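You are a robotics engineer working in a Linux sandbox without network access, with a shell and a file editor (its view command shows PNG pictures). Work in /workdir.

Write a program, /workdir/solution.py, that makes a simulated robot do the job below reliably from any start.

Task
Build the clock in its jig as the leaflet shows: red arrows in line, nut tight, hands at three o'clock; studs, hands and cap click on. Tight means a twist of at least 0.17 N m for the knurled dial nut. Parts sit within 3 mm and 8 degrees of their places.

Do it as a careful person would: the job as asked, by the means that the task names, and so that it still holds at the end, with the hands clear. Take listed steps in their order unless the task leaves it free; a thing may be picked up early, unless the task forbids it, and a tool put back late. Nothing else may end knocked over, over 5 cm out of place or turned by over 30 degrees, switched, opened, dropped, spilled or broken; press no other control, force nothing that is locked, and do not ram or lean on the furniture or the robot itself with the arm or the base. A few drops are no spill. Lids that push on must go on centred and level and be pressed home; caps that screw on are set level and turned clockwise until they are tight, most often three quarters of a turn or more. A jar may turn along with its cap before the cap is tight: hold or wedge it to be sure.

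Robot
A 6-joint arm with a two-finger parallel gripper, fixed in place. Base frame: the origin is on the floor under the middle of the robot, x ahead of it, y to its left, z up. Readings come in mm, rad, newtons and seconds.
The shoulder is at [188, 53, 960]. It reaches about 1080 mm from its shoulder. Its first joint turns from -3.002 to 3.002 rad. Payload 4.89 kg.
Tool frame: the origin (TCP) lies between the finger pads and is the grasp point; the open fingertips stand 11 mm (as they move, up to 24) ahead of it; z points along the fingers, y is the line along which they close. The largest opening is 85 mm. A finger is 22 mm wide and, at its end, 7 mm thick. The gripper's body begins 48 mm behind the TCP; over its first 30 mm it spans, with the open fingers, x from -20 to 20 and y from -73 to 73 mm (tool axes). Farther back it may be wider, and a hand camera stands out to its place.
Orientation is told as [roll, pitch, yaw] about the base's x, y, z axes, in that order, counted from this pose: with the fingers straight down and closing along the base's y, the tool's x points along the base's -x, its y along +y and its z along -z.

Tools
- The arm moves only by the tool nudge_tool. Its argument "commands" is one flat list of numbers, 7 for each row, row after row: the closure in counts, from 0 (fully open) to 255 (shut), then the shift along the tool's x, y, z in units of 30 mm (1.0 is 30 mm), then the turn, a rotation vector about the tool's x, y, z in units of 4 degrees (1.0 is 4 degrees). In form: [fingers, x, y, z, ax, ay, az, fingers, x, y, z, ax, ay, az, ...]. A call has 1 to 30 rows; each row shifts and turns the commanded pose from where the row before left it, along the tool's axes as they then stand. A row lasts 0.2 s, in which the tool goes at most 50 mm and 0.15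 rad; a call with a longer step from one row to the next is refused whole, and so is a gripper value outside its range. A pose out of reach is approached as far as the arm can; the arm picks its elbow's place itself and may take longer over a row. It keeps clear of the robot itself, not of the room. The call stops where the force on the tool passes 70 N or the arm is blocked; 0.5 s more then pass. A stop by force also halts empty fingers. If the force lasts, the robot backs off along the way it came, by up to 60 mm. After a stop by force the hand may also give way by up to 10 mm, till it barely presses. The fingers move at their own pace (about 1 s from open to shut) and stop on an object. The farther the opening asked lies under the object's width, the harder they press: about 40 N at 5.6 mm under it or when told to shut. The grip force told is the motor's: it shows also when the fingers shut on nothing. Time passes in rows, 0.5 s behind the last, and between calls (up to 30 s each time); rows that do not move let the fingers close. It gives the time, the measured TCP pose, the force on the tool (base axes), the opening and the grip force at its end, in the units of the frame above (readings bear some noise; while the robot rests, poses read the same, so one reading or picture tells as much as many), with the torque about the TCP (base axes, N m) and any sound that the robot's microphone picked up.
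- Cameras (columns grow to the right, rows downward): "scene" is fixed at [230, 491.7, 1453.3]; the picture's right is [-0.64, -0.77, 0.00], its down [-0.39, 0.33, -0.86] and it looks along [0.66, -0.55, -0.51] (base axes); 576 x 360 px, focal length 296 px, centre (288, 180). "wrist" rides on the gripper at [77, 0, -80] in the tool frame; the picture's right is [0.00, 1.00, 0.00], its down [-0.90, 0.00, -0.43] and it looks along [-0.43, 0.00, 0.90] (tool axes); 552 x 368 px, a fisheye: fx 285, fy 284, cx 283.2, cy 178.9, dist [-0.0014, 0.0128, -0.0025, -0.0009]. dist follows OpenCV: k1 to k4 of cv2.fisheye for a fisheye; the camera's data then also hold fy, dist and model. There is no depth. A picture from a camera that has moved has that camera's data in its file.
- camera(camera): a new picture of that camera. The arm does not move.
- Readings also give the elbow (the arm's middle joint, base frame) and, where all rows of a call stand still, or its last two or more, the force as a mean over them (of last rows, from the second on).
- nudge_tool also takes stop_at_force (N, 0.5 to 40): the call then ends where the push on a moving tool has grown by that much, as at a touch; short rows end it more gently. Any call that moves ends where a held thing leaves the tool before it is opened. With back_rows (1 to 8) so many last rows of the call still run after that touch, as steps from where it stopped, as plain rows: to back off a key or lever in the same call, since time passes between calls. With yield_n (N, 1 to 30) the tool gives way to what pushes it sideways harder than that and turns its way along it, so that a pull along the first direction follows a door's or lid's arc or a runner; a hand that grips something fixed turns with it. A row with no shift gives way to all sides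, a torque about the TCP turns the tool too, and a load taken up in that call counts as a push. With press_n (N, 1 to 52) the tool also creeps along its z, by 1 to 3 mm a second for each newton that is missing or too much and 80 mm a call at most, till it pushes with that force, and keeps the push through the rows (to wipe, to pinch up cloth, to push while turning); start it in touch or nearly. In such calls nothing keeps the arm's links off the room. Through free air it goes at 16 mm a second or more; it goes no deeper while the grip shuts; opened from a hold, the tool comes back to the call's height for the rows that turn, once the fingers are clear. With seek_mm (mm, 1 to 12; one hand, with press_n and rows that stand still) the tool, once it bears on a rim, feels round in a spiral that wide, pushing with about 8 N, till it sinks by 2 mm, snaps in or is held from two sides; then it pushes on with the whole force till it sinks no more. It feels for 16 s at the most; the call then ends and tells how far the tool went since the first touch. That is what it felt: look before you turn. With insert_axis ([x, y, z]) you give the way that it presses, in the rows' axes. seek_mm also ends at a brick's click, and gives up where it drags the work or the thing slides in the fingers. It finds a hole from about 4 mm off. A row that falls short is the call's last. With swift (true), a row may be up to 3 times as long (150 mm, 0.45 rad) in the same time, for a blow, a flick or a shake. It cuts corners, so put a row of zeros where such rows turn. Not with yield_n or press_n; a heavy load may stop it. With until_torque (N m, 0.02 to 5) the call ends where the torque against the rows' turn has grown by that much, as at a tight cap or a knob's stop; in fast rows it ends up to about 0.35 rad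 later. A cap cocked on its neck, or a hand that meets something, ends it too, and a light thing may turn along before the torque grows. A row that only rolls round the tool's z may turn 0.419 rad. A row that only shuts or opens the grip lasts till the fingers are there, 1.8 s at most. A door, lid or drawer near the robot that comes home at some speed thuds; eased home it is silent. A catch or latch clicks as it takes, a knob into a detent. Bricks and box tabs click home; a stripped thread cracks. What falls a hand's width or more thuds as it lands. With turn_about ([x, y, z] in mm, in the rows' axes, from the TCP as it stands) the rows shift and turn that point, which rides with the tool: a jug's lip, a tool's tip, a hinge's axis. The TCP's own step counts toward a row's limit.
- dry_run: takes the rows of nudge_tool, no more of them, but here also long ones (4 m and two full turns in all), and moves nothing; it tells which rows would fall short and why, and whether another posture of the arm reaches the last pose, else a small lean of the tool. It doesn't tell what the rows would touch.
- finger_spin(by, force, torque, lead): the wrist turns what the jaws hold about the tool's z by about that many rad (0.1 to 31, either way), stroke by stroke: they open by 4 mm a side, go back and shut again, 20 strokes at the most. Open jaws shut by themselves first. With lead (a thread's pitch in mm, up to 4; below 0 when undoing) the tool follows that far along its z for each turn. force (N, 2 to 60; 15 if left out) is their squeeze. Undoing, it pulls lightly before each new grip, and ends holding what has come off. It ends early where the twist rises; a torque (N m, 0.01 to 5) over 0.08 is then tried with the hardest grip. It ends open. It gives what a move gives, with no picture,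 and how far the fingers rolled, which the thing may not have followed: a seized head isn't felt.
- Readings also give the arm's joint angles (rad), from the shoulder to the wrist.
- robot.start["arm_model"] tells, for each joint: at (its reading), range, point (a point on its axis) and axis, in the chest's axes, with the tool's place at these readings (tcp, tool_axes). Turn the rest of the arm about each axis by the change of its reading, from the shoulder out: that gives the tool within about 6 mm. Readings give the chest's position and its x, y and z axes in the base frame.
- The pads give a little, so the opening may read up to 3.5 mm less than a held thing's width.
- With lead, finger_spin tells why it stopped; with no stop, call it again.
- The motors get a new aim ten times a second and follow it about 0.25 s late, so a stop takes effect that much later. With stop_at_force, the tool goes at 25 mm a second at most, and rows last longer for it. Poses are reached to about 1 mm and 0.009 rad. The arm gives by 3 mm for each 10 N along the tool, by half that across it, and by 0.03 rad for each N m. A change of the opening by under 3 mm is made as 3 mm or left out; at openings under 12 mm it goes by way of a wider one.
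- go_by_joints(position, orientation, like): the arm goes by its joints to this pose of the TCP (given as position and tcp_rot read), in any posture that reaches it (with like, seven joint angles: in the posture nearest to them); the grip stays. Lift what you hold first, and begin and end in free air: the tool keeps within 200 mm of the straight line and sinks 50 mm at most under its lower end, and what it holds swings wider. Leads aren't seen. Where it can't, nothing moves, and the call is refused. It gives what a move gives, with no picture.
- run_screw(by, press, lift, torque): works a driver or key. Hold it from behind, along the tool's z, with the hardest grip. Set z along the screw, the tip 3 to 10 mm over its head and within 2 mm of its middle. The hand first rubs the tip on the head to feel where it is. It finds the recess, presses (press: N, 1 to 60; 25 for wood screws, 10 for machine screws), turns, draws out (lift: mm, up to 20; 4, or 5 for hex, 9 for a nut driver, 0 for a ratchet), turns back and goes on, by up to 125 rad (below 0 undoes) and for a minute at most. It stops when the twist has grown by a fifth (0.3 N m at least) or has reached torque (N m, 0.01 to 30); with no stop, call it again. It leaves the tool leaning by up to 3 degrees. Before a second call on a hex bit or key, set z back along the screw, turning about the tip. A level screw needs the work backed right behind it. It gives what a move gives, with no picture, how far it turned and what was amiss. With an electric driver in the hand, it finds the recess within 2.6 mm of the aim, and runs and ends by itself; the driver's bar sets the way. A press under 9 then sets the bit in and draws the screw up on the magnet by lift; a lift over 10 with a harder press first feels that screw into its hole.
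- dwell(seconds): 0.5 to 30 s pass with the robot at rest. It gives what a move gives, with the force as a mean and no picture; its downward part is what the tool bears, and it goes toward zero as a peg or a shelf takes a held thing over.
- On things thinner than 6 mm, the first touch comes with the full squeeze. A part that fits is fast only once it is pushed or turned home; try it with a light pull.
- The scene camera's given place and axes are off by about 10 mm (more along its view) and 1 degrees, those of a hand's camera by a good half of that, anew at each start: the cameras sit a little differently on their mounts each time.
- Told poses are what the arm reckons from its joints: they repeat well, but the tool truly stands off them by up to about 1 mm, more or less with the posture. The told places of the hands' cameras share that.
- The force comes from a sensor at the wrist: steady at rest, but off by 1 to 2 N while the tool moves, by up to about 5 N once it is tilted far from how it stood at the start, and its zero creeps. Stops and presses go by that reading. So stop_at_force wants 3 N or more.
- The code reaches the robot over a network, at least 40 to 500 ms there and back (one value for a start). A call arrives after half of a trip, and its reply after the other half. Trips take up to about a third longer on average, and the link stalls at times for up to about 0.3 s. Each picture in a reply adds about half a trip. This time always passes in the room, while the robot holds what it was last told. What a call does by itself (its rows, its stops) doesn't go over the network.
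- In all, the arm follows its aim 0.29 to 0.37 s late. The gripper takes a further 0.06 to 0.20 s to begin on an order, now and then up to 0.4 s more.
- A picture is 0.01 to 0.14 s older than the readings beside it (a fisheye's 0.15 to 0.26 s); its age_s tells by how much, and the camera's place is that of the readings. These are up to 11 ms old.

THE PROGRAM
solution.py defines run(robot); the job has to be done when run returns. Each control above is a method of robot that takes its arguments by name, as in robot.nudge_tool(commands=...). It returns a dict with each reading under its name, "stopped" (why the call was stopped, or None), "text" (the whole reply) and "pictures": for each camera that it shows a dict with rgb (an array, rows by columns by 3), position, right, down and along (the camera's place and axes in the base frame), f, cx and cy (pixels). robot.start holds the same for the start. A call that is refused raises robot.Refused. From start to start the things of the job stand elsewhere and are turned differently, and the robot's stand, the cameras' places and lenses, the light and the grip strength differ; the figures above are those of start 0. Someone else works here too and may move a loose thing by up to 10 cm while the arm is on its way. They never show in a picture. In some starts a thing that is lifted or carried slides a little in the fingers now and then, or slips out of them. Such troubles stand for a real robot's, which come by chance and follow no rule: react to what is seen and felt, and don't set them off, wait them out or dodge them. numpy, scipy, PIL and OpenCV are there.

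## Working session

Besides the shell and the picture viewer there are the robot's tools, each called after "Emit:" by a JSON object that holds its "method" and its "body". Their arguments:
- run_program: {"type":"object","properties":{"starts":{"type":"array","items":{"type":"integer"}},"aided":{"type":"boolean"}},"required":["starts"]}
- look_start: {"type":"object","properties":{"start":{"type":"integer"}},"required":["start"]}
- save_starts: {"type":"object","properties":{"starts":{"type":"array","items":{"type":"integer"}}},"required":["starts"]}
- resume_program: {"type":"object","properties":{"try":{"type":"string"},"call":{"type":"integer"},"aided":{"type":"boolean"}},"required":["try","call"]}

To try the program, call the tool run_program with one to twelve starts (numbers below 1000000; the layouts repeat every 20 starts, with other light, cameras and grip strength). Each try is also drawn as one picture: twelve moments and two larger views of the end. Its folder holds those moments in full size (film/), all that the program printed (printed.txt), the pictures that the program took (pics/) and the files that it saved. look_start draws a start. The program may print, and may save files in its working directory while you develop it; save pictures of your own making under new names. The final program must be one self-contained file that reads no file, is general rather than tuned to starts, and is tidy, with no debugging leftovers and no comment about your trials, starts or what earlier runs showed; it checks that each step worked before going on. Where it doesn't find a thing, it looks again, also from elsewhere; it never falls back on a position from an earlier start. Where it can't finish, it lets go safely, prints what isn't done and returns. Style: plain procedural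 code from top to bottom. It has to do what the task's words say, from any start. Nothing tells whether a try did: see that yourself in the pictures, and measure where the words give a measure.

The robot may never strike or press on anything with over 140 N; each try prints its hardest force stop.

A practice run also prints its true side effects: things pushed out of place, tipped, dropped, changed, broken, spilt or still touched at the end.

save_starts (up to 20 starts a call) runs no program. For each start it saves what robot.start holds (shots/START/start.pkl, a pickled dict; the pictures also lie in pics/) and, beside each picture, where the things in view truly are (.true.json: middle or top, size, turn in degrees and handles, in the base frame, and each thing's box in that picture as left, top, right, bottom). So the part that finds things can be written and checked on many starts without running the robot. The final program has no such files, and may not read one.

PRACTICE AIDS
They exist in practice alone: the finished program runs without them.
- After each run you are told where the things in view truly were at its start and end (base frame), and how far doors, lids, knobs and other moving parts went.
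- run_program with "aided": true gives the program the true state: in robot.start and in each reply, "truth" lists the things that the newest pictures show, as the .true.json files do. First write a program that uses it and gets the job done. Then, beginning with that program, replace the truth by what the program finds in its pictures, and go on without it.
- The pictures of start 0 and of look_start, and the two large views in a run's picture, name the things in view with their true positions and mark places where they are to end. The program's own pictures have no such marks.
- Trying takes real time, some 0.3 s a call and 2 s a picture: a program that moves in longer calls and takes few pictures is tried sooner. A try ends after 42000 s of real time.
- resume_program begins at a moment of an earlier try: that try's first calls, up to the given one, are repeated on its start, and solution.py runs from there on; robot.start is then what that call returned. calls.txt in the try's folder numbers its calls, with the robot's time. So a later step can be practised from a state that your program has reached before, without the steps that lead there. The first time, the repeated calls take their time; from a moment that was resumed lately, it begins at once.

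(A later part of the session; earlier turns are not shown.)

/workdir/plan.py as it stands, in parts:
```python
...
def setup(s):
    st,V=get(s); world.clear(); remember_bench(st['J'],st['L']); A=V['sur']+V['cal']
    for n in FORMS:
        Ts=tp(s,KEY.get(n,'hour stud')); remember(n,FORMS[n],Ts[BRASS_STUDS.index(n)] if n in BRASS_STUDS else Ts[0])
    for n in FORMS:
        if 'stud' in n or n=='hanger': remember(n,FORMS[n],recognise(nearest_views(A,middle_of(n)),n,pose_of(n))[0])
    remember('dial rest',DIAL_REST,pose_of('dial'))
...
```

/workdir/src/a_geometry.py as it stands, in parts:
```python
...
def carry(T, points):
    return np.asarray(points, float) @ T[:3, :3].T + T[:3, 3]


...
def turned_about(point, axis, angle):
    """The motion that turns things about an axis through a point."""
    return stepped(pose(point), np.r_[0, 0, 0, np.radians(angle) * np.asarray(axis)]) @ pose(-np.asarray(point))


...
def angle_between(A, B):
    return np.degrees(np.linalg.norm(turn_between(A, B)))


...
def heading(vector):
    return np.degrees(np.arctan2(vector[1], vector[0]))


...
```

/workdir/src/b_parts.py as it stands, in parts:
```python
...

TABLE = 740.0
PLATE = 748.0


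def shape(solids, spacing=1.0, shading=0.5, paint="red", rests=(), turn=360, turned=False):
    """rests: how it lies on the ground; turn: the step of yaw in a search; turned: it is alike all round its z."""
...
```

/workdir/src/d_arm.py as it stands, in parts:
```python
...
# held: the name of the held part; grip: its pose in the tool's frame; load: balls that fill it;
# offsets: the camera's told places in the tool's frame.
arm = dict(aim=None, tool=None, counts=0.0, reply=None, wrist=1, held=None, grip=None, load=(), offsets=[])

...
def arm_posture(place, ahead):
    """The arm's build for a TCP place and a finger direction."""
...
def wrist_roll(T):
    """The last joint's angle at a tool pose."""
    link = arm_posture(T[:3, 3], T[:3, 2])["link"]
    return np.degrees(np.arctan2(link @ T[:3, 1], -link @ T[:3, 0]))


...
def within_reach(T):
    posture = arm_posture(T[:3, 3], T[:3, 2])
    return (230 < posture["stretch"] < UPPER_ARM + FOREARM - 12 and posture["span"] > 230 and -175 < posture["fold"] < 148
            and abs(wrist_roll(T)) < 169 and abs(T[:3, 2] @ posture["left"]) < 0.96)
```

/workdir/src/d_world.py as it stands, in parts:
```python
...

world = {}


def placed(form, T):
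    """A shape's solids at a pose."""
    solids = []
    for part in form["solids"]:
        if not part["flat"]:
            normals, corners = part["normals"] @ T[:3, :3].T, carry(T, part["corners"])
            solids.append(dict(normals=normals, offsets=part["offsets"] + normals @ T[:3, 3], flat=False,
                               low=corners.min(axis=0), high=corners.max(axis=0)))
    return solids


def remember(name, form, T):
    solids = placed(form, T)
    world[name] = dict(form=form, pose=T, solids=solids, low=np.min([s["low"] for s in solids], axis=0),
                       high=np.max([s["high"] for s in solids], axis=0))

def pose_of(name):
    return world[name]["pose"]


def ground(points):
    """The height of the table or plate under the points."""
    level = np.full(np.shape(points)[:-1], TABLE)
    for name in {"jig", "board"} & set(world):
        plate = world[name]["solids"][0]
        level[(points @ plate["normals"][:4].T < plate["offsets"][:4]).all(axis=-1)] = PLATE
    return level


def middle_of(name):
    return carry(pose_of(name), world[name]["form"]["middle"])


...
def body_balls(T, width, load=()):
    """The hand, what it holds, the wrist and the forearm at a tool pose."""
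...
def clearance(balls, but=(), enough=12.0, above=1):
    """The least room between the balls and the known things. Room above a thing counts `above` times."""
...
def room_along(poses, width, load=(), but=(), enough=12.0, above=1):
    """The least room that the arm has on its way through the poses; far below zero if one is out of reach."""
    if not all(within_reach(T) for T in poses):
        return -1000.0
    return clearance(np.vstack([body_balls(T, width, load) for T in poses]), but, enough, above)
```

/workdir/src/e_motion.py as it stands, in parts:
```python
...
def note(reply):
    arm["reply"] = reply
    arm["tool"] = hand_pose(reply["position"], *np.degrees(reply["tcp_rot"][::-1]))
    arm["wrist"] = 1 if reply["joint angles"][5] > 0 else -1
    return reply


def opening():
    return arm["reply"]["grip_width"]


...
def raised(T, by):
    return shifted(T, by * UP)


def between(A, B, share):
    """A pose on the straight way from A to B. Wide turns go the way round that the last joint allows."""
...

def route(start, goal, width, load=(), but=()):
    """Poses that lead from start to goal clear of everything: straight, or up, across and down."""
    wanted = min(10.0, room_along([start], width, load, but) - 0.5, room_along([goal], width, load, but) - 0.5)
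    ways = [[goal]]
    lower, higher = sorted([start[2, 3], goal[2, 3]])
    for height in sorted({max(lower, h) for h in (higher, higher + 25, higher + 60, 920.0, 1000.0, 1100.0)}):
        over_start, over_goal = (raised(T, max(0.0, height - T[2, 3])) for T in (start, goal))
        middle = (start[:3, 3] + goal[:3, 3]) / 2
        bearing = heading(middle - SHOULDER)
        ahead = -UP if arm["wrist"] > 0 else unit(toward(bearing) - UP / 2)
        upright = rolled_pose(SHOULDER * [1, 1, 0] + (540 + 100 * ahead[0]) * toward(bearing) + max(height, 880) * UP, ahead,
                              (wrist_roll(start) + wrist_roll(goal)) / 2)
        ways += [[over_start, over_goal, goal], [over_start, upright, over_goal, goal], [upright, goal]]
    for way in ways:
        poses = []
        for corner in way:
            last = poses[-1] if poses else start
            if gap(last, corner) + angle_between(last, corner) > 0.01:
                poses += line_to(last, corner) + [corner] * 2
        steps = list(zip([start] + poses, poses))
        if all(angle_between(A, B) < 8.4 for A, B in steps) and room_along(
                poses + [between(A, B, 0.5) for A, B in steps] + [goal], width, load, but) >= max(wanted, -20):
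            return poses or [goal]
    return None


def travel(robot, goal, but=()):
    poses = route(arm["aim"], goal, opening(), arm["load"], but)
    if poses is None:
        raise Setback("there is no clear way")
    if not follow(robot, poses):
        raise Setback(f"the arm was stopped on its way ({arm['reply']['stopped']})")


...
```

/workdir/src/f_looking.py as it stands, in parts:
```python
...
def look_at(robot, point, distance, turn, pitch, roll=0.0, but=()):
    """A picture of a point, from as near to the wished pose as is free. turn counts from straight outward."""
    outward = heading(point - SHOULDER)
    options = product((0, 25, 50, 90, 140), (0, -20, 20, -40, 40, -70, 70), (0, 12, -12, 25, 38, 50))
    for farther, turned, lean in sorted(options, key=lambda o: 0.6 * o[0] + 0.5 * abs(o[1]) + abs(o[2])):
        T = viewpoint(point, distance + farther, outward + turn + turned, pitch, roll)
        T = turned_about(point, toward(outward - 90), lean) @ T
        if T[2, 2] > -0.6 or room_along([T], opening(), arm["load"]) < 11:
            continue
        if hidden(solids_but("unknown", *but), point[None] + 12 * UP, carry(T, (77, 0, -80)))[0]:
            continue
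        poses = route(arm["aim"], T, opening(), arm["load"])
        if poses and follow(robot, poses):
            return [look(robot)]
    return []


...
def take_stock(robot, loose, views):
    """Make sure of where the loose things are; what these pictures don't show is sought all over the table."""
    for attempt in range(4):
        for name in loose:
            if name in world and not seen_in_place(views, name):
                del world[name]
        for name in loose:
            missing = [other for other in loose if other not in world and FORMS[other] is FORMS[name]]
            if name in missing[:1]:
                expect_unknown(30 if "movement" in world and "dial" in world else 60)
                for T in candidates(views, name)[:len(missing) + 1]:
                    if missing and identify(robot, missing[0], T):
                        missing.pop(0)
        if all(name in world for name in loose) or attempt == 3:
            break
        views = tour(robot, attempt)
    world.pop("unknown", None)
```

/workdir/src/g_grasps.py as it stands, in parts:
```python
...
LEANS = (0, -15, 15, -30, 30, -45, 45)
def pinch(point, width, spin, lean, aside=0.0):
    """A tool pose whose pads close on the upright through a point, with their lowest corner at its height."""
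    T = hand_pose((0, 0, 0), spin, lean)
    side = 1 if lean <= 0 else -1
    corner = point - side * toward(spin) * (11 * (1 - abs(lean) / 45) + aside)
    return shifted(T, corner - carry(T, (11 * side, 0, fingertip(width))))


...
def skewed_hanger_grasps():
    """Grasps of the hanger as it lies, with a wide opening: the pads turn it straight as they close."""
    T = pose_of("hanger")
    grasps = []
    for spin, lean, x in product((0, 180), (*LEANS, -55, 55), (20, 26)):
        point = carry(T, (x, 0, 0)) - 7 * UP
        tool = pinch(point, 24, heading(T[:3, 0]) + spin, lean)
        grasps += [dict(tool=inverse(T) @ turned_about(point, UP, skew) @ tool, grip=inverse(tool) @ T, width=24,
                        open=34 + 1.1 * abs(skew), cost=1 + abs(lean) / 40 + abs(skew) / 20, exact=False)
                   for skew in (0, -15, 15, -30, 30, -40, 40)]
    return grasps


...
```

```bash
cd /workdir && cat lib.py plan.py data.py solution.py; sed -n 1,60p dims.py; cat mont.py
```

```text
import glob,pickle
for _f in sorted(glob.glob('/workdir/src/[a-z]_*.py')): exec(compile(open(_f).read(),_f,'exec'))
from mont import grid,save,load
def oldview(f):
    d=load(f); T=np.eye(4); T[:3,:3]=d['R']; T[:3,3]=d['p']
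    v=new_view(d['pic'],T,d['r']['grip_width']); v['truth']=d['truth']; return v
def draw(view,pts,scale=3,half=None,ctr=None,col=(0,255,0)):
    uv=project(view,pts) if len(pts) else np.zeros((0,2))
    im=view['rgb']; o=np.zeros(2)
    if half:
        c=project(view,ctr) if ctr is not None else uv.mean(0)
        o=np.round(c).astype(int)-half
        im=cv2.warpAffine(im,np.array([[1,0,-o[0]],[0,1,-o[1]]],float),(2*half,2*half))
    im=cv2.resize(im,None,fx=scale,fy=scale,interpolation=cv2.INTER_CUBIC)
    for p in (uv-o+.5)*scale-.5: cv2.circle(im,(int(round(p[0])),int(round(p[1]))),1 if scale>2.5 else 0,col,-1)
    return im
import os,time
np.set_printoptions(suppress=True,linewidth=200,precision=2)
def eul(T): return np.round(Rotation.from_matrix((T@FINGERS_DOWN)[:3,:3]).as_euler('xyz',degrees=True),1)
def peul(T): return np.round(Rotation.from_matrix(T[:3,:3]).as_euler('xyz',degrees=True),1)
class Spy:
    """logs calls, keeps truth"""
    def __init__(s,robot,verbose=False):
        s.r=robot; s.start=robot.start; s.Refused=robot.Refused; s.truth=robot.start.get('truth'); s.verbose=verbose; s.n=0; s.log=open('log.txt','w'); s.tag=''
    def __getattr__(s,name):
        def call(**kw):
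            s.n+=1
            r=getattr(s.r,name)(**kw)
            if r.get('truth') and name=='camera': s.truth=r['truth']
            if name not in('camera',):
                std=('time','position','tcp_rot','ft_force','torque','grip_width','finger_force','joint','elbow','chest','mean force')
                extra=[l for l in r['text'].split('\n') if not l.startswith(std)]
                o={k:v for k,v in kw.items() if k!='commands'}
                line=f"#{s.n} {r.get('time')} {name[:5]} {o if name!='dwell' else ''} p={r.get('position')} F={r.get('mean force',r.get('ft_force'))} M={r.get('torque')} w={r.get('grip_width')}/{r.get('finger_force')} {r['stopped'] or ''} {extra or ''}"
                print(line,file=s.log,flush=True)
                if s.verbose and (name!='dwell' or s.verbose>1): print(line)
            return r
        return call
_look=look
def look(robot):
    v=_look(robot); v['truth']=robot.truth; v['call']=robot.n; v['mount']=mount.copy(); v['aim']=arm['aim']
    pickle.dump({k:x for k,x in v.items() if k!='smooth'},open(f'v{robot.n:04d}{robot.tag}.pkl','wb')); return v
def begin(robot,verbose=False):
    robot=Spy(robot,verbose); note(robot.start); arm['aim']=arm['tool']; 
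    arm['counts']=0 if robot.start['finger_force']<5 and opening()>84 else counts_for(opening()-(8 if robot.start['finger_force']>5 else 0)); return robot
def truth(robot,name): return [t for t in robot.truth if name in t['name']]
def tr(robot,name): return [(t['centre'],t['yaw'],t['tilt'],t['foot_top_z']) for t in truth(robot,name)]
def aimcam(c,dist,yaw,pitch,roll=0,up=0.15):
    T=hand_pose((0,0,0),yaw,pitch,roll); R=T[:3,:3]
    d=unit(R@np.array([-0.43,0,0.9])-up*R@np.array([-0.9,0,-0.43]))
    T[:3,3]=np.array(c)-d*dist-R@np.array([77,0,-80]); return T
def pp(T): return f'{T[:3,3]} {peul(T)}'
def rep(tag=''):
    r=arm['reply']; print(tag,'p',arm['tool'][:3,3],'F',r.get('mean force',r['ft_force']),'M',r['torque'],'w',r['grip_width'],r['finger_force'],r['stopped'] or '',[l for l in r['text'].split('\n') if not l.startswith(('time','position','tcp_rot','ft_force','torque','grip_width','finger_force','joint','elbow','chest','mean force'))] or '')
FLAT=[2,2,.2,.1,.1,3]
def views(robot,c,dist,ops):
    o=[]
    for op in ops: go(robot,aimcam(c,dist,*op)); o.append(look(robot))
    return o
def align(robot,goal,n=2):
    for i in range(n+1):
        v=look(robot)
        if (gap(arm['tool'],goal)<.45 and angle_between(arm['tool'],goal)<.4) or i==n: break
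        arm['aim']=arm['tool']; go(robot,goal)
    return v
def scene(robot,name):
    save(name+'.png',robot.camera(camera='scene')['pictures']['scene']['rgb'])
_tr=tr
def tr(robot,name): return [(t['centre'],t['yaw'],t['tilt']) for t in robot.truth if name in t['name'] and not (name=='dial' and t['name']!='poured dial')]
def about(p,a): return pose(p)@pose(pitch=-a)@pose(-np.array(p))
def rep(tag=''):
    r=arm['reply']; print(tag,'p',arm['tool'][:3,3],'F',r.get('mean force',r['ft_force']),'M',r['torque'],'w',r['grip_width'],r['finger_force'],[l.split('; the commanded')[0].replace('the force on the tool changed by as much as was asked','FORCE') for l in r['text'].split('\n') if not l.startswith(('time','position','tcp_rot','ft_force','torque','grip_width','finger_force','joint','elbow','chest','mean force'))] or '')

def loadv(f):
    v=load(f); v.pop('free',None); v['smooth']=cv2.GaussianBlur(v['rgb'].astype(np.float32),(0,0),.6); return v
from data import *
import sys
def setup(s):
    st,V=get(s); world.clear(); remember_bench(st['J'],st['L']); A=V['sur']+V['cal']
    for n in FORMS:
        Ts=tp(s,KEY.get(n,'hour stud')); remember(n,FORMS[n],Ts[BRASS_STUDS.index(n)] if n in BRASS_STUDS else Ts[0])
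    for n in FORMS:
        if 'stud' in n or n=='hanger': remember(n,FORMS[n],recognise(nearest_views(A,middle_of(n)),n,pose_of(n))[0])
    remember('dial rest',DIAL_REST,pose_of('dial'))
def desc(T): return f'{np.degrees(np.arccos(-T[2,2])):.0f}'
from dims import *
def truths(s):
    out=layout(s)
    for d in glob.glob(f'/workdir/runs/0[12][90]_start{60+s%20}'):
        for f in sorted(glob.glob(d+'/v*.pkl')):
            for t in load(f)['truth'] or []:
                if not any(t['name']==o['name'] and (t['name']!='hour stud' or np.linalg.norm(np.subtract(t['centre'],o['centre']))<5) for o in out): out.append(t)
    return out
def get(s):
    d=glob.glob(f'/workdir/runs/0[12][90]_start{s}')[0]
    st=load(d+'/state.pkl'); mount[:]=st['mount']; cast[:]=st['cast']
    V={k:[loadv(f) for f in sorted(glob.glob(d+f'/v*{k}.pkl'))] for k in ('over','cal','sur')}
    for k in V:
        for v in V[k]: v.pop('free',None)
    return st,V
def mosaic(views,area,level,cell):
    x0,x1,y0,y1=area
    P=np.stack(np.meshgrid(np.arange(x1,x0,-cell),np.arange(y1,y0,-cell),[level],indexing='ij'),-1)[:,:,0]
    best=np.zeros(P.shape[:2]); out=np.zeros((*P.shape[:2],3),np.uint8)
    for v in views:
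        r=eye_of(v)-P; d=np.linalg.norm(r,axis=-1); px=project(v,P)
        w=(r[...,2]/d)**4*(300/d)**3*sample(free_pixels(v),px)
        m=w>best; out[m]=sample(v['rgb'],px)[m]; best=np.maximum(best,w)
    return out
def true_pose(t):
    c=np.array(t['centre'],float); n=t['name']; y=t['yaw']
    if 'stud' in n: return pose(c-3.2*toward(y),y,90)
    if 'dial nut' in n: return pose([*c[:2],740])
    if 'cap' in n: return pose([*c[:2],740])
    if 'movement' in n: return pose([*c[:2],740],y+90)
    if n=='poured dial': return pose([*c[:2],768],y+90)
    if 'hanger' in n:
        T=pose((0,0,0),y+90,-t['tilt']); T[:3,3]=c-T[:3,:3]@[20,0,-7.75]; return T
    if 'board' in n:
        T=pose((0,0,0),y+90); T[:3,3]=c-T[:3,:3]@[-10,-25,0]; T[2,3]=748; return T
    if 'short' in n:
        T=pose((0,0,0),y); T[:3,3]=c-T[:3,:3]@[18.75,0,0]; T[2,3]=756; return T
    if 'long' in n:
        T=pose((0,0,0),y+90); T[:3,3]=c-T[:3,:3]@[26.75,0,0]; T[2,3]=756; return T
    return pose(c,y)
def tp(s,key): return [true_pose(t) for t in truths(s) if key in t['name']]
KEY={'board':'board','dial':'poured','movement':'movement','hour hand':'short','minute hand':'long','nut':'dial nut','cap':'cap','white stud':'twelve','hanger':'hanger'}
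def cases(pattern):
    for d in sorted(glob.glob('/workdir/runs/'+pattern)):
        st=load(d+'/state.pkl'); s=int(d.split('start')[-1]); mount[:]=st['mount']; cast[:]=st['cast']; world.clear()
        for k,T in st['world'].items():
            if k!='unknown': remember(k,dict(FORMS,jig=JIG,room=ROOM,leaflet=LEAFLET)[k],T)
        for name,T0,T1,q,calls in st['out']:
            yield s,name,T0,T1,q,[loadv(glob.glob(f'{d}/v{c:04d}*')[0]) for c in calls]
import sys; sys.path.insert(0,'/workdir')
from data import *
KEY={'board':'board','dial':'poured','movement':'movement','hour hand':'short','minute hand':'long','nut':'dial nut','cap':'cap','white stud':'twelve','hanger':'hanger'}
def run(robot):
    import lib
    robot=begin(robot); robot.tag='cal'; s=int(os.getcwd().split('start')[-1]); t0=time.time()
    V=find_bench(robot); robot.tag='sur'; V+=tour(robot,0); out=[]
    for name in FORMS:
        robot.tag='_'+name.replace(' ','')
        res=''
        for T in candidates(V,name)[:3]:
            n0=robot.n; C=close_views(robot,name,T); T1,q=recognise(C,name,T); out.append((name,T,T1,q,[v['call'] for v in C]))
            Tt=min(tp(s,KEY.get(name,'hour stud')),key=lambda X:gap(T1,X))
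            res+=f' {q:.2f}({gap(T1,Tt):.1f},{np.degrees(np.arccos(min(1,T1[:3,2]@Tt[:3,2]))) if "stud" in name else angle_between(T1,Tt):.0f})'
            if q>.45: remember(name,FORMS[name],T1); break
        if name=='movement': expect_unknown(30)
        print(name[:2]+name[-1],res,end=';')
    pickle.dump(dict(out=out,world={k:w['pose'] for k,w in world.items()},mount=mount.copy(),cast=cast.copy()),open('state.pkl','wb')); print(round(time.time()-t0),pose_of('jig')[:3,3])
from lib import *
np.set_printoptions(suppress=True,linewidth=200,precision=2)
def fitdims(views,make,d0,T,spread,reaches=(4,3,2,2,1.5,1.5),dsp=2.0,blockers=()):
    """fit dimension dict + pose by finite differences: sample points are matched by nearest neighbour"""
    from scipy.spatial import cKDTree
    keys=list(d0); d=np.array([d0[k] for k in keys],float); dd0=d.copy()
    spread=np.array(spread,float)*[1,1,1,*[np.pi/180]*3]; step=np.zeros(6)
    for reach in reaches:
        sh=make(**dict(zip(keys,d)))
        tr=[t for t in (trace_edges(v,sh,stepped(T,step),reach,blockers) for v in views) if t]
        for t in tr:
            eye=carry(inverse(stepped(T,step)),eye_of(t['view'])); sp=max(np.linalg.norm(eye)/140,sh['spacing']); J=[]
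            for i in range(len(d)):
                e=d.copy(); e[i]+=.002
                q=edge_points(make(**dict(zip(keys,e)))['solids'],eye,sp)[0]
                dist,j=cKDTree(q).query(t['local']); J.append((q[j]-t['local'])*(dist<.02)[:,None]/.002)
            t['J']=np.array(J); t['l0']=t['local'].copy()
        def mis(x):
            for t in tr: t['local']=t['l0']+np.tensordot(x[6:]-d,t['J'],1)
            return edge_misses(tr,stepped(T,x[:6]))
        w=np.concatenate([t['weight']*t['trust'] for t in tr])/4
        x=solve_robustly(mis,np.r_[step,d],w,np.r_[0*step,dd0],np.r_[spread,np.full(len(d),dsp)],.5*reach)
        step,d=x[:6],x[6:]
    Tn=stepped(T,step); out=dict(zip(keys,np.round(d,2).tolist()))
    print(out,'\n pose',Tn[:3,3],Rotation.from_matrix(Tn[:3,:3]).as_euler('xyz',degrees=True),'support %.2f'%support(tr))
    return make(**out),Tn
def show(views,sh,T,half,scale,ctr=(0,0,0),sp=1.5):
    o=[]
    for v in views:
        p=carry(T,edge_points(sh['solids'],carry(inverse(T),eye_of(v)),sp)[0]); p=p[in_sight(v,p)]
        o.append(draw(v,p,scale,half,carry(T,ctr)))
    return o
import json
def layout(n):
    out=[]
    src=[json.load(open(f))['things'] for f in glob.glob(f'/workdir/shots/{n%20}/pics/*.true.json')]
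    for d in glob.glob(f'/workdir/runs/00[45]_start{20+n%20}'): src+=[load(f)['truth'] or [] for f in sorted(glob.glob(d+'/*.pkl'))]
    for ts in src:
        for t in ts:
            if not any(t['name']==o['name'] and (t['name']!='hour stud' or np.linalg.norm(np.subtract(t['centre'],o['centre']))<5) for o in out): out.append(t)
    return out
import cv2,numpy as np,glob,pickle,sys
def load(f): return pickle.load(open(f,'rb'))
def grid(ims,n):
    h=max(i.shape[0] for i in ims); w=max(i.shape[1] for i in ims)
    ims=[np.pad(i,((0,h-i.shape[0]),(0,w-i.shape[1]),(0,0))) for i in ims]
    while len(ims)%n: ims.append(np.zeros_like(ims[0]))
    return np.vstack([np.hstack(ims[i:i+n]) for i in range(0,len(ims),n)])
def save(fn,im): cv2.imwrite(fn,im[:,:,::-1])
```

View /workdir/start0/pics/000_scene.png

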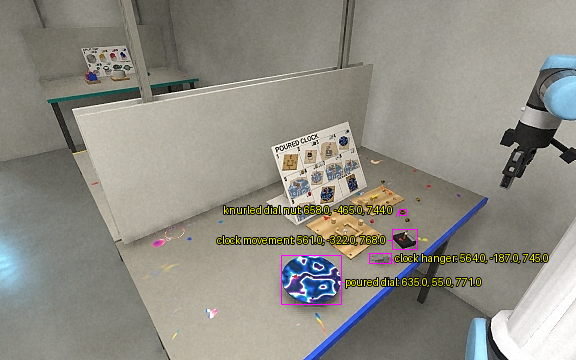

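```bash
cd /workdir && cat > t1.py <<'E'
from plan import *
setup(73)
T=pose_of('hanger'); print(pp(T), pose_of('jig')[:3,3])
for n in FORMS: print(n, middle_of(n), np.linalg.norm((middle_of(n)-SHOULDER)[:2]).round())
point=carry(T,(20,0,0))-7*UP
print('outward',heading(point-SHOULDER))
for wrist in (1,-1):
  arm['wrist']=wrist
  for spin,lean,skew in product((0,180),(-45,45,-55,55,-62,62),(0,-20,20,-30,30,-40,40)):
    tool=turned_about(point,UP,skew)@pinch(point,24,heading(T[:3,0])+spin,lean)
    p=arm_posture(tool[:3,3],tool[:3,2])
    if p['stretch']<815: print(wrist,spin,lean,skew,round(p['stretch']),round(p['fold']),round(wrist_roll(tool)),round(tool[:3,2]@p['left'],2),within_reach(tool),round(clearance(body_balls(raised(tool,1),34+1.1*abs(skew)),above=3),1),p['bend'])
E
python3 t1.py
```

```text
[ 959.04 -611.79  745.13] [ -0.3 -23.9 174.1] [ 710.09 -199.35  748.44]
board [ 723. -499.  753.] 830.0
dial [776.    47.   771.15] 718.0
movement [ 640.  -326.   768.5] 665.0
hour hand [ 731.05 -491.19  759.5 ] 832.0
minute hand [ 758.19 -561.95  759.5 ] 896.0
nut [ 562.  -454.   744.5] 677.0
cap [ 549.  -562.   745.4] 745.0
brass stud A [ 600.77 -205.77  747.22] 579.0
brass stud B [ 707.02 -636.78  746.96] 908.0
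brass stud C [ 764.46 -152.61  755.41] 721.0
white stud [ 792.78 -427.17  746.86] 848.0
hanger [ 937.73 -609.55  746.16] 1069.0
outward -34.6990012176179
1 0 45 -30 815 -55 175 0.09 False 11.1 [ 742.94 -455.65  871.71]
1 0 55 -20 806 -73 168 0.28 False -22.1 [ 711.01 -475.79  827.63]
1 0 55 -30 805 -74 176 0.11 False -38.3 [ 729.47 -447.66  826.16]
1 0 55 -40 810 -72 -177 -0.07 False -44.9 [ 751.83 -422.04  826.04]
1 0 62 -20 807 -82 170 0.3 False -94.1 [ 703.76 -475.85  793.85]
1 0 62 -30 805 -84 176 0.12 False -97.6 [ 723.83 -445.1   792.73]
1 0 62 -40 811 -81 -178 -0.08 False -98.0 [ 748.23 -417.14  792.64]
1 180 -45 -30 815 -55 -5 0.09 False 11.1 [ 742.94 -455.65  871.71]
1 180 -55 -20 806 -73 -12 0.28 False -28.2 [ 711.01 -475.79  827.63]
1 180 -55 -30 805 -74 -4 0.11 False -38.3 [ 729.47 -447.66  826.16]
1 180 -55 -40 810 -72 3 -0.07 False -44.9 [ 751.83 -422.04  826.04]
1 180 -62 -20 807 -82 -10 0.3 False -94.1 [ 703.76 -475.85  793.85]
1 180 -62 -30 805 -84 -4 0.12 False -97.6 [ 723.83 -445.1   792.73]
1 180 -62 -40 811 -81 2 -0.08 False -98.0 [ 748.23 -417.14  792.64]
```

```bash
cd /workdir && ls runs | tr '\n' ' '; ls runs/016_start50 | head -30 | tr '\n' ' '; echo; for r in 013 016; do echo == $r; cut -c1-230 runs/${r}_start*/printed.txt | head -40; done
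```

```text
002_start10 003_start10 004_start20 004_start21 004_start22 004_start23 004_start24 004_start25 004_start26 004_start27 004_start28 004_start29 005_start30 005_start31 005_start32 005_start33 005_start34 005_start35 005_start36 005_start37 005_start38 005_start39 006_start10 006_start50 007_start10 008_start50 009_start50 010_start50 011_start50 012_start50 013_start50 014_start50 015_start50 016_start50 017_start50 018_start50 019_start60 019_start61 019_start62 019_start63 019_start64 019_start65 019_start66 019_start67 019_start68 019_start69 020_start70 020_start71 020_start72 020_start73 020_start74 020_start75 020_start76 020_start77 020_start78 020_start79 021_start82 021_start87 021_start93 021_start99 calls.txt film film.png log.txt pics printed.txt solution.py v0005dial.pkl v0008dial.pkl v0011dial.pkl v0016stud.pkl v0019stud.pkl v0023stud.pkl v0026stud.pkl v0029stud.pkl v0032stud.pkl v0035stud.pkl v0038stud.pkl v0042stud.pkl v0045stud.pkl v0048stud.pkl v0051stud.pkl v0055stud.pkl v0060stud.pkl v0063stud.pkl v0067stud.pkl v0070stud.pkl v0073stud.pkl v0079stud.pkl v0082stud.pkl 
== 013
[ 558.44 -154.04  810.37] [ 6.8 -2.7 -0.6] 0.8465305914353912
above p [591.02 -63.73 823.92] F [9.26, -2.94, -1.97] M [0.03, 0.27, -1.31] w 6.0 37.4  
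[([559.0, -151.0, 813.0], -90.0, 7)] [-0.01 -0.12 42.09] [ 6.6 -2.4 -0.3]
down p [591.1 -63.1 804.1] F [9.9, -2.3, -2.0] M [0.04, 0.27, -1.33] w 6.0 36.9  
[([559.0, -150.0, 794.0], -90.0, 7)] [ 0.14  0.4  22.6 ] [ 6.6 -2.4 -0.3] [([560.0, -150.0, 776.0], -90.0, 0)]
down p [590.7 -63.2 795.5] F [10.8, -2.5, -1.9] M [0.01, 0.26, -1.13] w 6.0 37.7  
[([559.0, -150.0, 785.0], -90.0, 7)] [ 0.1   0.68 13.64] [ 6.5 -2.4 -0.2] [([559.0, -150.0, 776.0], -90.0, 0)]
open [([560.0, -150.0, 780.0], -90.0, 9)]
0.25 p [590.81 -63.04 791.36] F [8.63, -2.87, -1.2] M [0.05, 0.34, -1.18] w 17.2 1.1  
[([560.0, -150.0, 777.0], -90.0, 6)]
0.5 p [591.01 -63.18 786.77] F [8.91, -1.64, -0.61] M [0.12, 0.45, -1.19] w 17.2 0.0  
[([560.0, -149.0, 774.0], -90.0, 4)]
0.75 p [590.82 -63.68 782.74] F [7.93, -1.75, -0.58] M [0.12, 0.48, -1.0] w 20.0 0.4  
[([560.0, -150.0, 771.0], -90.0, 1)]
1 p [590.73 -63.67 778.35] F [7.6, -2.14, -0.62] M [0.07, 0.56, -0.92] w 23.2 0.0  
[([560.0, -150.0, 771.0], -90.0, 0)]
dial [ 0.14  0.46 -0.87] [0.1 0.1 0.1] 0.8435350403340133 [([560.0, -150.0, 771.0], -90.0, 0)]
== 016
dial [ 559.74 -150.06  767.82] [0.1 0.  1.5] 0.826683187232877 [([560.0, -150.0, 771.0], -88.0, 0)]
stud [ 425.81 -321.77  747.21] -114.29316408554845 0.5479603641909316
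down p [ 419.  -337.5  765.9] F [-1.1, -1.6, 0.4] M [0.16, -0.17, -0.01] w 24.4 0.1 ['stopped in row 7: FORCE']
[0.29 0.01 1.6 ] [-0.1  0.2 -0.2]
grip p [ 418.89 -337.52  765.86] F [-0.19, -1.31, 1.3] M [0.12, -0.14, 0.0] w 14.0 37.9 
held [-10.68   0.09  23.02] [ 0.95  0.   -0.31] [-11.19  -0.2   23.11] [ 0.95  0.   -0.3 ] 0.44545109194993376 [([424.0, -325.0, 878.0], -110.0, 90)]
True [610.09  98.22 917.13]
above [ 0.02  0.22 10.52] [-0.2  0.4  0.1] [ 0.15  0.08 10.71] [0.2 0.8 0.1] [([630.0, -148.0, 788.0], 75.0, 1)]
down p [ 635.  -129.3  792.6] F [8.1, -1.8, 0.1] M [-0.01, 0.49, -1.03] w 14.0 37.8 ['stopped in row 6: FORCE']
[-0.24  0.4   1.43] [-0.2  0.4  0.1] [([630.0, -148.0, 779.0], 75.0, 1)]
released [([630.0, -148.0, 779.0], 75.0, 0)]
touch p [ 629.5 -148.7  810.8] F [0.8, -0.5, 1.5] M [0.07, 0.1, 0.02] w 0.0 30.7 ['stopped in row 6: FORCE']
15 p [ 630.  -148.8  810.3] F [-1.31, 0.71, 12.79] M [0.13, 0.15, 0.02] w 0.0 27.8 
[([630.0, -148.0, 778.0], 75.0, 2)] 0.7188745478324563
30 p [ 629.7 -148.5  809.2] F [-5.49, 2.46, 27.15] M [0.2, 0.21, 0.02] w 0.0 28.2 ['heard: snap']
[([630.0, -148.0, 777.0], 75.0, 2)] -0.4602177111950141
48 p [ 629.8 -148.6  809.1] F [-9.65, 4.47, 45.34] M [0.21, 0.32, 0.03] w 0.0 27.7 
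[([630.0, -148.0, 777.0], 75.0, 2)] -0.6282295441337737
stud [ 417.2  -380.53  747.08] 146.52640781210076 0.5276116787631124
down p [ 401.9 -370.5  765.7] F [0.3, -1.9, 1.2] M [0.28, 0.11, 0.07] w 23.9 0.1 ['stopped in row 7: FORCE']
[ 0.35 -0.34  0.94] [-0.   0.1  0.3]
grip p [ 402.45 -371.31  766.31] F [0.21, -2.25, 1.69] M [0.2, 0.13, 0.06] w 14.0 37.1 
held [-10.64   0.49  23.64] [ 0.95 -0.   -0.31] [-11.88  -0.58  23.89] [ 0.95 -0.01 -0.3 ] 0.5684256240579478 [([648.0, -558.0, 747.0], 123.0, 90), ([709.0, -396.0, 747.0], -50.0, 90), ([415.0, -379.0, 878.0], -129.0, 90)]
True [529.01  40.97 884.32]
above [ 0.2  -0.19 12.33] [ 0.3  0.  -0.3] [ 0.27 -0.19 12.39] [ 0.3  0.1 -0.3] [([648.0, -558.0, 747.0], 123.0, 90), ([709.0, -396.0, 747.0], -50.0, 90), ([561.0, -220.0, 790.0], 73.0, 1)]
down p [ 566.7 -201.3  802.2] F [11.7, -5.4, 1.1] M [0.18, 0.45, -1.21] w 14.0 37.3 ['stopped in row 3: FORCE']
[ 0.19  0.5  10.69] [ 0.2 -0.1 -0.5] [([648.0, -558.0, 747.0], 123.0, 90), ([709.0, -396.0, 747.0], -50.0, 90), ([562.0, -220.0, 789.0], 73.0, 1)]
seek p [ 569.6 -201.3  796.8] F [12.36, -4.03, 5.5] M [0.07, 0.51, -1.18] w 14.0 37.7 ['the tool went since the first touch: [2.9, -0.4, -5.3]', 'stopped in row 2: it sank and bears again, or is held from two sides']
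[-0.41  3.9   4.72] [0.1 1.  1.5] [([648.0, -558.0, 747.0], 123.0, 90), ([709.0, -396.0, 747.0], -50.0, 90), ([565.0, -220.0, 783.0], 74.0, 1)]
released [([648.0, -558.0, 747.0], 123.0, 90), ([709.0, -396.0, 747.0], -50.0, 90), ([534.0, -208.0, 781.0], 70.0, 90)]
touch p [ 561.4 -220.   807.4] F [0.4, -0.2, 0.6] M [0.02, 0.06, 0.01] w 0.0 29.9 
15 p [ 561.4 -219.9  796.9] F [-2.01, 0.82, 10.51] M [0.17, 0.08, 0.0] w 0.0 27.4 
[([648.0, -558.0, 747.0], 123.0, 90), ([709.0, -396.0, 747.0], -50.0, 90), ([534.0, -208.0, 781.0], 70.0, 90)] -12.387354792815586
30 p [ 561.3 -219.9  796.9] F [-5.82, 3.73, 28.36] M [0.22, 0.18, 0.02] w 0.0 28.1 
[([648.0, -558.0, 747.0], 123.0, 90), ([709.0, -396.0, 747.0], -50.0, 90), ([534.0, -208.0, 781.0], 70.0, 90)] -12.46895301250413
48 p [ 561.3 -219.9  796.9] F [-9.2, 6.46, 45.72] M [0.3, 0.31, -0.01] w 0.0 27.8 
[([648.0, -558.0, 747.0], 123.0, 90), ([709.0, -396.0, 747.0], -50.0, 90), ([534.0, -208.0, 781.0], 70.0, 90)] -12.64200594423869
```

```bash
cd /workdir && cat runs/013_start50/solution.py | cut -c1-220; echo =====; cut -c1-200 runs/015_start50/printed.txt | head -30; grep finge runs/015_start50/log.txt | cut -c1-420 | tail -3; echo ====; cut -c1-200 runs/017_start50/printed.txt | head -40
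```

```text
import sys; sys.path.insert(0,'/workdir')
from lib import *
def run(robot):
    robot=begin(robot); mount[:]=np.load('/workdir/v/mount50.npy')[:6]; arm['counts']=255
    S=pose((559.3,-150.3,768.6),-0.3)
    phi,s,e=70,-1,25
    G=np.eye(4); G[:3,:3]=np.array([(0,-s,0),(0,0,s),(-1,0,0)]).T; G[:3,3]=(89,0,3)
    H=inverse(G)@pose(yaw=-phi)
    v=look(robot); T,q=fit([v],DIAL,v['tool']@H,[4,4,2,1,1,1]); H=inverse(v['tool'])@T; print(pp(T),q)
    def at(h,th): return shifted(S,(0,0,h))@pose(yaw=phi)@about((0,0,0),th)@pose(yaw=-phi)@inverse(H)
    v=align(robot,at(42,7)); rep('above'); print(tr(robot,'dial'),pp(inverse(S)@v['tool']@H))
    for h in (22,13.5):
        go(robot,at(h,7),step=2,stop_at_force=4); rep('down'); v=look(robot); print(tr(robot,'dial'),pp(inverse(S)@v['tool']@H),tr(robot,'movement'))
    T0=arm['aim']; m=carry(T0,(0,0,16)); side=toward(phi+90)
    set_fingers(robot,14); look(robot); print('open',tr(robot,'dial'))
    m1=carry(S,toward(phi)*77+[0,0,3])
    def rel(k):
        R=np.eye(4); R[:3,:3]=Rotation.from_rotvec(-side*np.radians(18*k)).as_matrix()
        return pose(m+(m1-m)*k)@R@pose(-m)@T0
    for k in (.25,.5,.75,1):
        follow(robot,line_to(arm['aim'],rel(k),3,2),counts_for(14+8*k)); look(robot); rep(k); print(tr(robot,'dial'))
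    go(robot,arm['aim']@pose((0,0,-40)),step=8); go(robot,shifted(arm['aim'],(0,0,90))); set_fingers(robot,85)
    D,q=fit(views(robot,S[:3,3],190,[(-70,0),(0,10),(70,0)]),DIAL,S,[2,2,2,2,2,4]); print('dial',pp(inverse(S)@D),q,tr(robot,'dial'))
=====
[  0.    0.9 180. ] [-0.555, 0.38, 0.0, 2.096, 2.491, 1.564, 2.587]
spin p [ 559.9 -149.3  798.5] F [-0.01, -1.28, 1.01] M [0.1, -0.03, 0.01] w 37.5 0.1 ['fingers rolled: 6.283', 'strokes: 3']
[([560.0, -150.0, 780.0], 85.0, 0)] [([560.0, -150.0, 771.0], -88.0, 0)] [([560.0, -150.0, 776.0], -90.0, 0)]
spin p [ 559.8 -149.5  798. ] F [0.88, -0.32, -1.01] M [0.02, 0.11, 0.02] w 36.3 0.1 ['fingers rolled: 6.283', 'strokes: 3']
[([560.0, -150.0, 779.0], 87.0, 0)] [([560.0, -150.0, 771.0], -89.0, 0)] [([560.0, -150.0, 776.0], -90.0, 0)]
spin p [ 559.7 -149.7  797.3] F [0.25, -0.55, 0.13] M [0.0, 0.07, 0.01] w 37.5 0.1 ['fingers rolled: 6.283', 'strokes: 3']
[([560.0, -150.0, 778.0], 88.0, 0)] [([560.0, -150.0, 771.0], -90.0, 0)] [([560.0, -150.0, 776.0], -91.0, 0)]
{'stopped': None, 'time': 445.1, 'position': [559.7, -149.7, 797.3], 'tcp_rot': [-0.005, 0.003, -3.128], 'ft_force': [0.6, -0.1, -0.1], 'mean force': [0.25, -0.55, 0.13], 'torque': [0.0, 0.07, 0.01], 
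spin p [ 559.9 -149.8  797.5] F [0.32, -0.62, -0.86] M [0.07, 0.09, 0.0] w 37.5 0.2 ['fingers rolled: 0.175', 'strokes: 2', 'stopped: the twist at the wrist rose to the torque asked for']
[([560.0, -150.0, 778.0], 70.0, 0)] [([560.0, -150.0, 771.0], -88.0, 0)] [([560.0, -150.0, 776.0], -89.0, 0)]
#12 415.1 finge {'by': 6.28, 'force': 20, 'torque': 0.25, 'lead': 1.0} p=[559.8, -149.5, 798.0] F=[0.88, -0.32, -1.01] M=[0.02, 0.11, 0.02] w=36.3/0.1  ['fingers rolled: 6.283', 'strokes: 3']
#15 445.1 finge {'by': 6.28, 'force': 20, 'torque': 0.25, 'lead': 1.0} p=[559.7, -149.7, 797.3] F=[0.25, -0.55, 0.13] M=[0.0, 0.07, 0.01] w=37.5/0.1  ['fingers rolled: 6.283', 'strokes: 3']
#18 467.4 finge {'by': 6.28, 'force': 20, 'torque': 0.25, 'lead': 1.0} p=[559.9, -149.8, 797.5] F=[0.32, -0.62, -0.86] M=[0.07, 0.09, 0.0] w=37.5/0.2 the twist at the wrist rose to the torque asked for ['fingers rolled: 0.175', 'strokes: 2', 'stopped: the twist at the wrist rose to the torque asked for']
====
dial [ 559.41 -149.72  767.79] [0.1 0.1 0.5] 0.8116360030885112 [([560.0, -150.0, 771.0], -89.0, 0)]
short hour [ 608.55 -399.46  756.08] [  0.    0.  -87.7] 0.6246641278652431
down p [ 608.91 -399.4   781.9 ] F [0.66, -0.39, 1.1] M [0.04, 0.08, 0.02] w 23.7 0.0 
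grip p [ 608.96 -399.6   782.09] F [0.7, -0.69, 0.93] M [0.08, 0.09, 0.01] w 12.9 37.5 
pull p [ 608.9 -399.3  793.6] F [1.3, -0.3, 0.2] M [0.03, 0.18, 0.01] w 12.9 37.6 
held [ 0.1  -0.35 26.01] [-179.9    0.1  179.7] [-0.49 -0.38 25.96] [-179.9   -0.2 -179.9] 0.5366026359654016 [([610.0, -418.0, 859.0], -88.0, 0)]
above [ 0.36  0.38 23.83] [-0.1 -0.2 -0. ]
down p [ 560.4 -149.6  817.6] F [1.4, -1.2, 0.0] M [0.16, 0.19, 0.01] w 12.9 37.7 ['stopped in row 11: FORCE']
[0.77 0.56 5.64] [-0.1 -0.2 -0. ] [([561.0, -169.0, 795.0], -89.0, 0)]
seek p [ 559.5 -149.3  811. ] F [-0.25, -0.39, 6.8] M [0.17, 0.05, 0.0] w 12.9 38.3 ['the tool went since the first touch: [-0.7, 0.4, -6.3]', 'heard: snap', 'stopped in row 2: it sank and bears again
[ 0.42 -0.24 -0.83] [ 0.1 -0.1  0. ] [([560.0, -168.0, 789.0], -89.0, 0)]
15 p [ 559.5 -149.4  811. ] F [-2.85, 0.53, 14.18] M [0.21, 0.11, 0.01] w 12.9 38.2 
[ 0.36 -0.13 -0.9 ] [ 0.1 -0.1  0. ] [([560.0, -168.0, 789.0], -89.0, 0)] [([560.0, -150.0, 776.0], -90.0, 0)]
released [([560.0, -168.0, 789.0], -89.0, 0)]
minute [ 595.48 -495.16  756.14] [-0.   0.   2.2] 0.6817658842353463
down p [ 595.85 -494.94  781.65] F [-0.01, -0.62, 0.74] M [0.1, -0.02, 0.01] w 23.2 0.1 
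grip p [ 595.85 -494.87  781.96] F [0.41, -0.55, 1.02] M [0.06, 0.09, 0.0] w 12.9 37.6 
pull p [ 596.  -494.5  793.5] F [0.2, -0.8, 0.4] M [0.08, 0.02, 0.0] w 12.9 38.1 
held [ 0.37 -0.32 25.82] [ 179.9    0.  -179.6] [ 0.14 -0.4  25.79] [ 179.9   -0.4 -179.5] 0.7078895421462725 [([622.0, -494.0, 859.0], -88.0, 0)]
above [ 0.4  -0.24 15.59] [0.1 0.1 0.1]
down p [ 560.  -149.1  819.4] F [0.8, -0.4, 1.2] M [0.03, 0.11, 0.0] w 12.9 37.3 ['stopped in row 9: FORCE']
[ 0.25 -0.03  0.61] [0.1 0.  0.2] [([586.0, -149.0, 797.0], -89.0, 0)]
15 p [ 559.9 -149.4  818.2] F [-1.54, 0.36, 12.36] M [0.2, 0.18, 0.0] w 12.9 37.6 ['heard: snap']
[ 0.22 -0.1  -0.71] [0.1 0.1 0.2] [([586.0, -149.0, 796.0], -89.0, 0)] [([560.0, -150.0, 776.0], -90.0, 0)]
released [([586.0, -149.0, 796.0], -89.0, 0)]
cap [ 506.02 -356.01  740.15] [-0.  -0.  -0.2] 0.7118576001090645
down p [ 506.18 -356.86  765.13] F [-0.29, -0.23, 0.31] M [-0.01, -0.04, 0.01] w 23.2 0.1 
grip p [ 506.17 -356.84  765.12] F [-0.23, -0.19, 0.37] M [-0.01, -0.07, 0.02] w 12.9 37.8 
pull p [ 506.3 -356.5  777.2] F [-0.4, -0.5, -0.3] M [0.06, -0.05, 0.0] w 12.9 37.8 
held [ 0.28  0.78 24.97] [179.9  -0.3 180. ] [-0.1  -0.53 25.01] [-179.9   -0.1 -180. ] 0.694883091420204 [([506.0, -357.0, 846.0], -108.0, 0)]
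above [ 0.36 -0.83  8.48] [-0.   0.1 -0.3]
down p [ 559.7 -149.5  826. ] F [-0.3, -1.2, 0.9] M [0.17, -0.05, 0.01] w 12.9 38.0 ['stopped in row 5: FORCE']
[ 0.21 -0.81  0.95] [-0.   0.1 -0.3] [([560.0, -150.0, 806.0], -108.0, 0)]
15 p [ 560.  -149.2  825. ] F [-3.04, 0.34, 13.35] M [0.25, 0.03, 0.01] w 12.9 37.3 ['heard: snap']
[ 0.62 -0.52 -0.27] [-0.   0.1 -0.3] [([560.0, -150.0, 805.0], -108.0, 0)] []
released [([560.0, -150.0, 805.0], -108.0, 0)]
```

```bash
cd /workdir && python3 - <<'E'
import re
def sub(f,a,b):
    s=open(f).read(); assert s.count(a)==1,(f,a,s.count(a)); open(f,'w').write(s.replace(a,b))
sub('src/g_grasps.py','''    for spin, lean, x in product((0, 180), (*LEANS, -55, 55), (20, 26)):
        point = carry(T, (x, 0, 0)) - 7 * UP
''','''    for spin, lean, point in product((0, 180), LEANS, carry(T, [(17, 0, -6.5), (23, 0, -6.5), (30, 0, -13)])):
''')
sub('src/d_world.py','''    solids = []
    for part in form["solids"]:
        if not part["flat"]:
            normals, corners = part["normals"] @ T[:3, :3].T, carry(T, part["corners"])
            solids.append(dict(normals=normals, offsets=part["offsets"] + normals @ T[:3, 3], flat=False,
                               low=corners.min(axis=0), high=corners.max(axis=0)))
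    return solids


def remember(name, form, T):
    solids = placed(form, T)
''','''    solids = []
    for part in form["solids"]:
        normals, corners = part["normals"] @ T[:3, :3].T, carry(T, part["corners"])
        solids.append(dict(part, corners=corners, normals=normals, offsets=part["offsets"] + normals @ T[:3, 3],
                           low=corners.min(axis=0), high=corners.max(axis=0)))
    return solids


def remember(name, form, T):
    solids = [part for part in placed(form, T) if not part["flat"]]
''')
sub('src/d_world.py','''world = {}
''','''# world: the things whose poses are known; lost: where the others were last; built: the parts in the clock.
world, lost, built = {}, {}, []
''')
sub('src/d_world.py','''def pose_of(name):''','''def forget(name):
    lost[name] = world.pop(name)["pose"]


def pose_of(name):''')
sub('src/d_world.py','''    """The height of the table or plate under the points."""
    level = np.full(np.shape(points)[:-1], TABLE)
    for name in {"jig", "board"} & set(world):
        plate = world[name]["solids"][0]
        level[(points @ plate["normals"][:4].T < plate["offsets"][:4]).all(axis=-1)] = PLATE
    return level
''','''    """The height of the table, plate or dial under the points."""
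    level = np.full(np.shape(points)[:-1], TABLE)
    for name, height in (("jig", PLATE), ("board", PLATE), ("dial", DIAL_FACE)):
        if name in world:
            plate = world[name]["solids"][0]
            level[(points @ plate["normals"][:-2].T < plate["offsets"][:-2]).all(axis=-1)] = height
    return level
''')
sub('src/b_parts.py','''TABLE = 740.0
PLATE = 748.0
''','''# Heights over the floor.
TABLE, PLATE, DIAL_FACE, SHAFT_TIP = 740.0, 748.0, 774.0, 805.0
''')
sub('src/e_motion.py','''        if all(angle_between(A, B) < 8.4 for A, B in steps) and room_along(
                poses + [between(A, B, 0.5) for A, B in steps] + [goal], width, load, but) >= max(wanted, -20):
            return poses or [goal]
''','''        passed = poses + [between(A, B, 0.5) for A, B in steps] + [goal]
        midway = [T for T in passed if min(gap(T, start), gap(T, goal)) > 45]
        if (all(angle_between(A, B) < 8.4 for A, B in steps) and room_along(passed, width, load) >= max(wanted, -20)
                and (wanted >= 10 or not midway or room_along(midway, width, load) >= 10)):
            return poses or [goal]
''')
sub('src/e_motion.py','def route(start, goal, width, load=(), but=()):','def route(start, goal):')
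sub('src/e_motion.py','''    wanted = min(10.0, room_along([start], width, load, but) - 0.5, room_along([goal], width, load, but) - 0.5)
''','''    width, load = opening(), arm["load"]
    wanted = min(10.0, room_along([start, goal], width, load) - 0.5)
''')
sub('src/e_motion.py','''def travel(robot, goal, but=()):
    poses = route(arm["aim"], goal, opening(), arm["load"], but)''','''def travel(robot, goal):
    poses = route(arm["aim"], goal)''')
sub('src/f_looking.py','route(arm["aim"], T, opening(), arm["load"])','route(arm["aim"], T)')
sub('src/f_looking.py','                del world[name]','                forget(name)')
sub('src/e_motion.py','''    arm["wrist"] = 1 if reply["joint angles"][5] > 0 else -1
''','''    arm["wrist"] = 1 if reply["joint angles"][5] > 0 else -1
    arm["snapped"] |= "snap" in str(reply.get("heard"))
''')
sub('src/d_arm.py','''# offsets: the camera's told places in the tool's frame.
arm = dict(aim=None, tool=None, counts=0.0, reply=None, wrist=1, held=None, grip=None, load=(), offsets=[])''','''# width: the opening at which it is held; snapped: whether it was heard to click on;
# offsets: the camera's told places in the tool's frame.
arm = dict(aim=None, tool=None, counts=0.0, reply=None, wrist=1, held=None, grip=None, load=(), width=0.0,
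           snapped=False, offsets=[])''')
E
grep -l "heard" runs/017_start50/* 2>/dev/null; grep -h heard runs/017_start50/log.txt | head -2 | cut -c1-300; grep -n "{'stopped'" runs/015_start50/printed.txt | cut -c1-1200; grep -n "heard\|snap" runs/017_start50/calls.txt | head -3 | cut -c1-300
```

```text
runs/017_start50/log.txt
runs/017_start50/printed.txt
runs/017_start50/solution.py
#52 695.1 nudge {'press_n': 8, 'seek_mm': 2} p=[559.5, -149.3, 811.0] F=[-0.25, -0.39, 6.8] M=[0.17, 0.05, 0.0] w=12.9/38.3 stopped in row 2: it sank and bears again, or is held from two sides; the commanded pose is now the measured one ['the tool went since the first touch: [-0.7, 0.4, -6.3]', 'hea
#102 749.5 nudge {'press_n': 15} p=[559.9, -149.4, 818.2] F=[-1.54, 0.36, 12.36] M=[0.2, 0.18, 0.0] w=12.9/37.6  ['heard: snap']
8:{'stopped': None, 'time': 445.1, 'position': [559.7, -149.7, 797.3], 'tcp_rot': [-0.005, 0.003, -3.128], 'ft_force': [0.6, -0.1, -0.1], 'mean force': [0.25, -0.55, 0.13], 'torque': [0.0, 0.07, 0.01], 'grip_width': 37.5, 'finger_force': 0.1, 'joint angles': [-0.553, 0.401, 0.0, 2.089, 2.491, 1.566, 2.574], 'elbow': [205.0, -81.0, 1351.1], 'chest position': [0.1, -0.1, 960.0], 'chest axes': [[1.0, 0.0, 0.0], [0.0, 1.0, 0.0], [0.0, 0.0, 1.0]], 'fingers rolled': 6.283, 'strokes': 3}
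```

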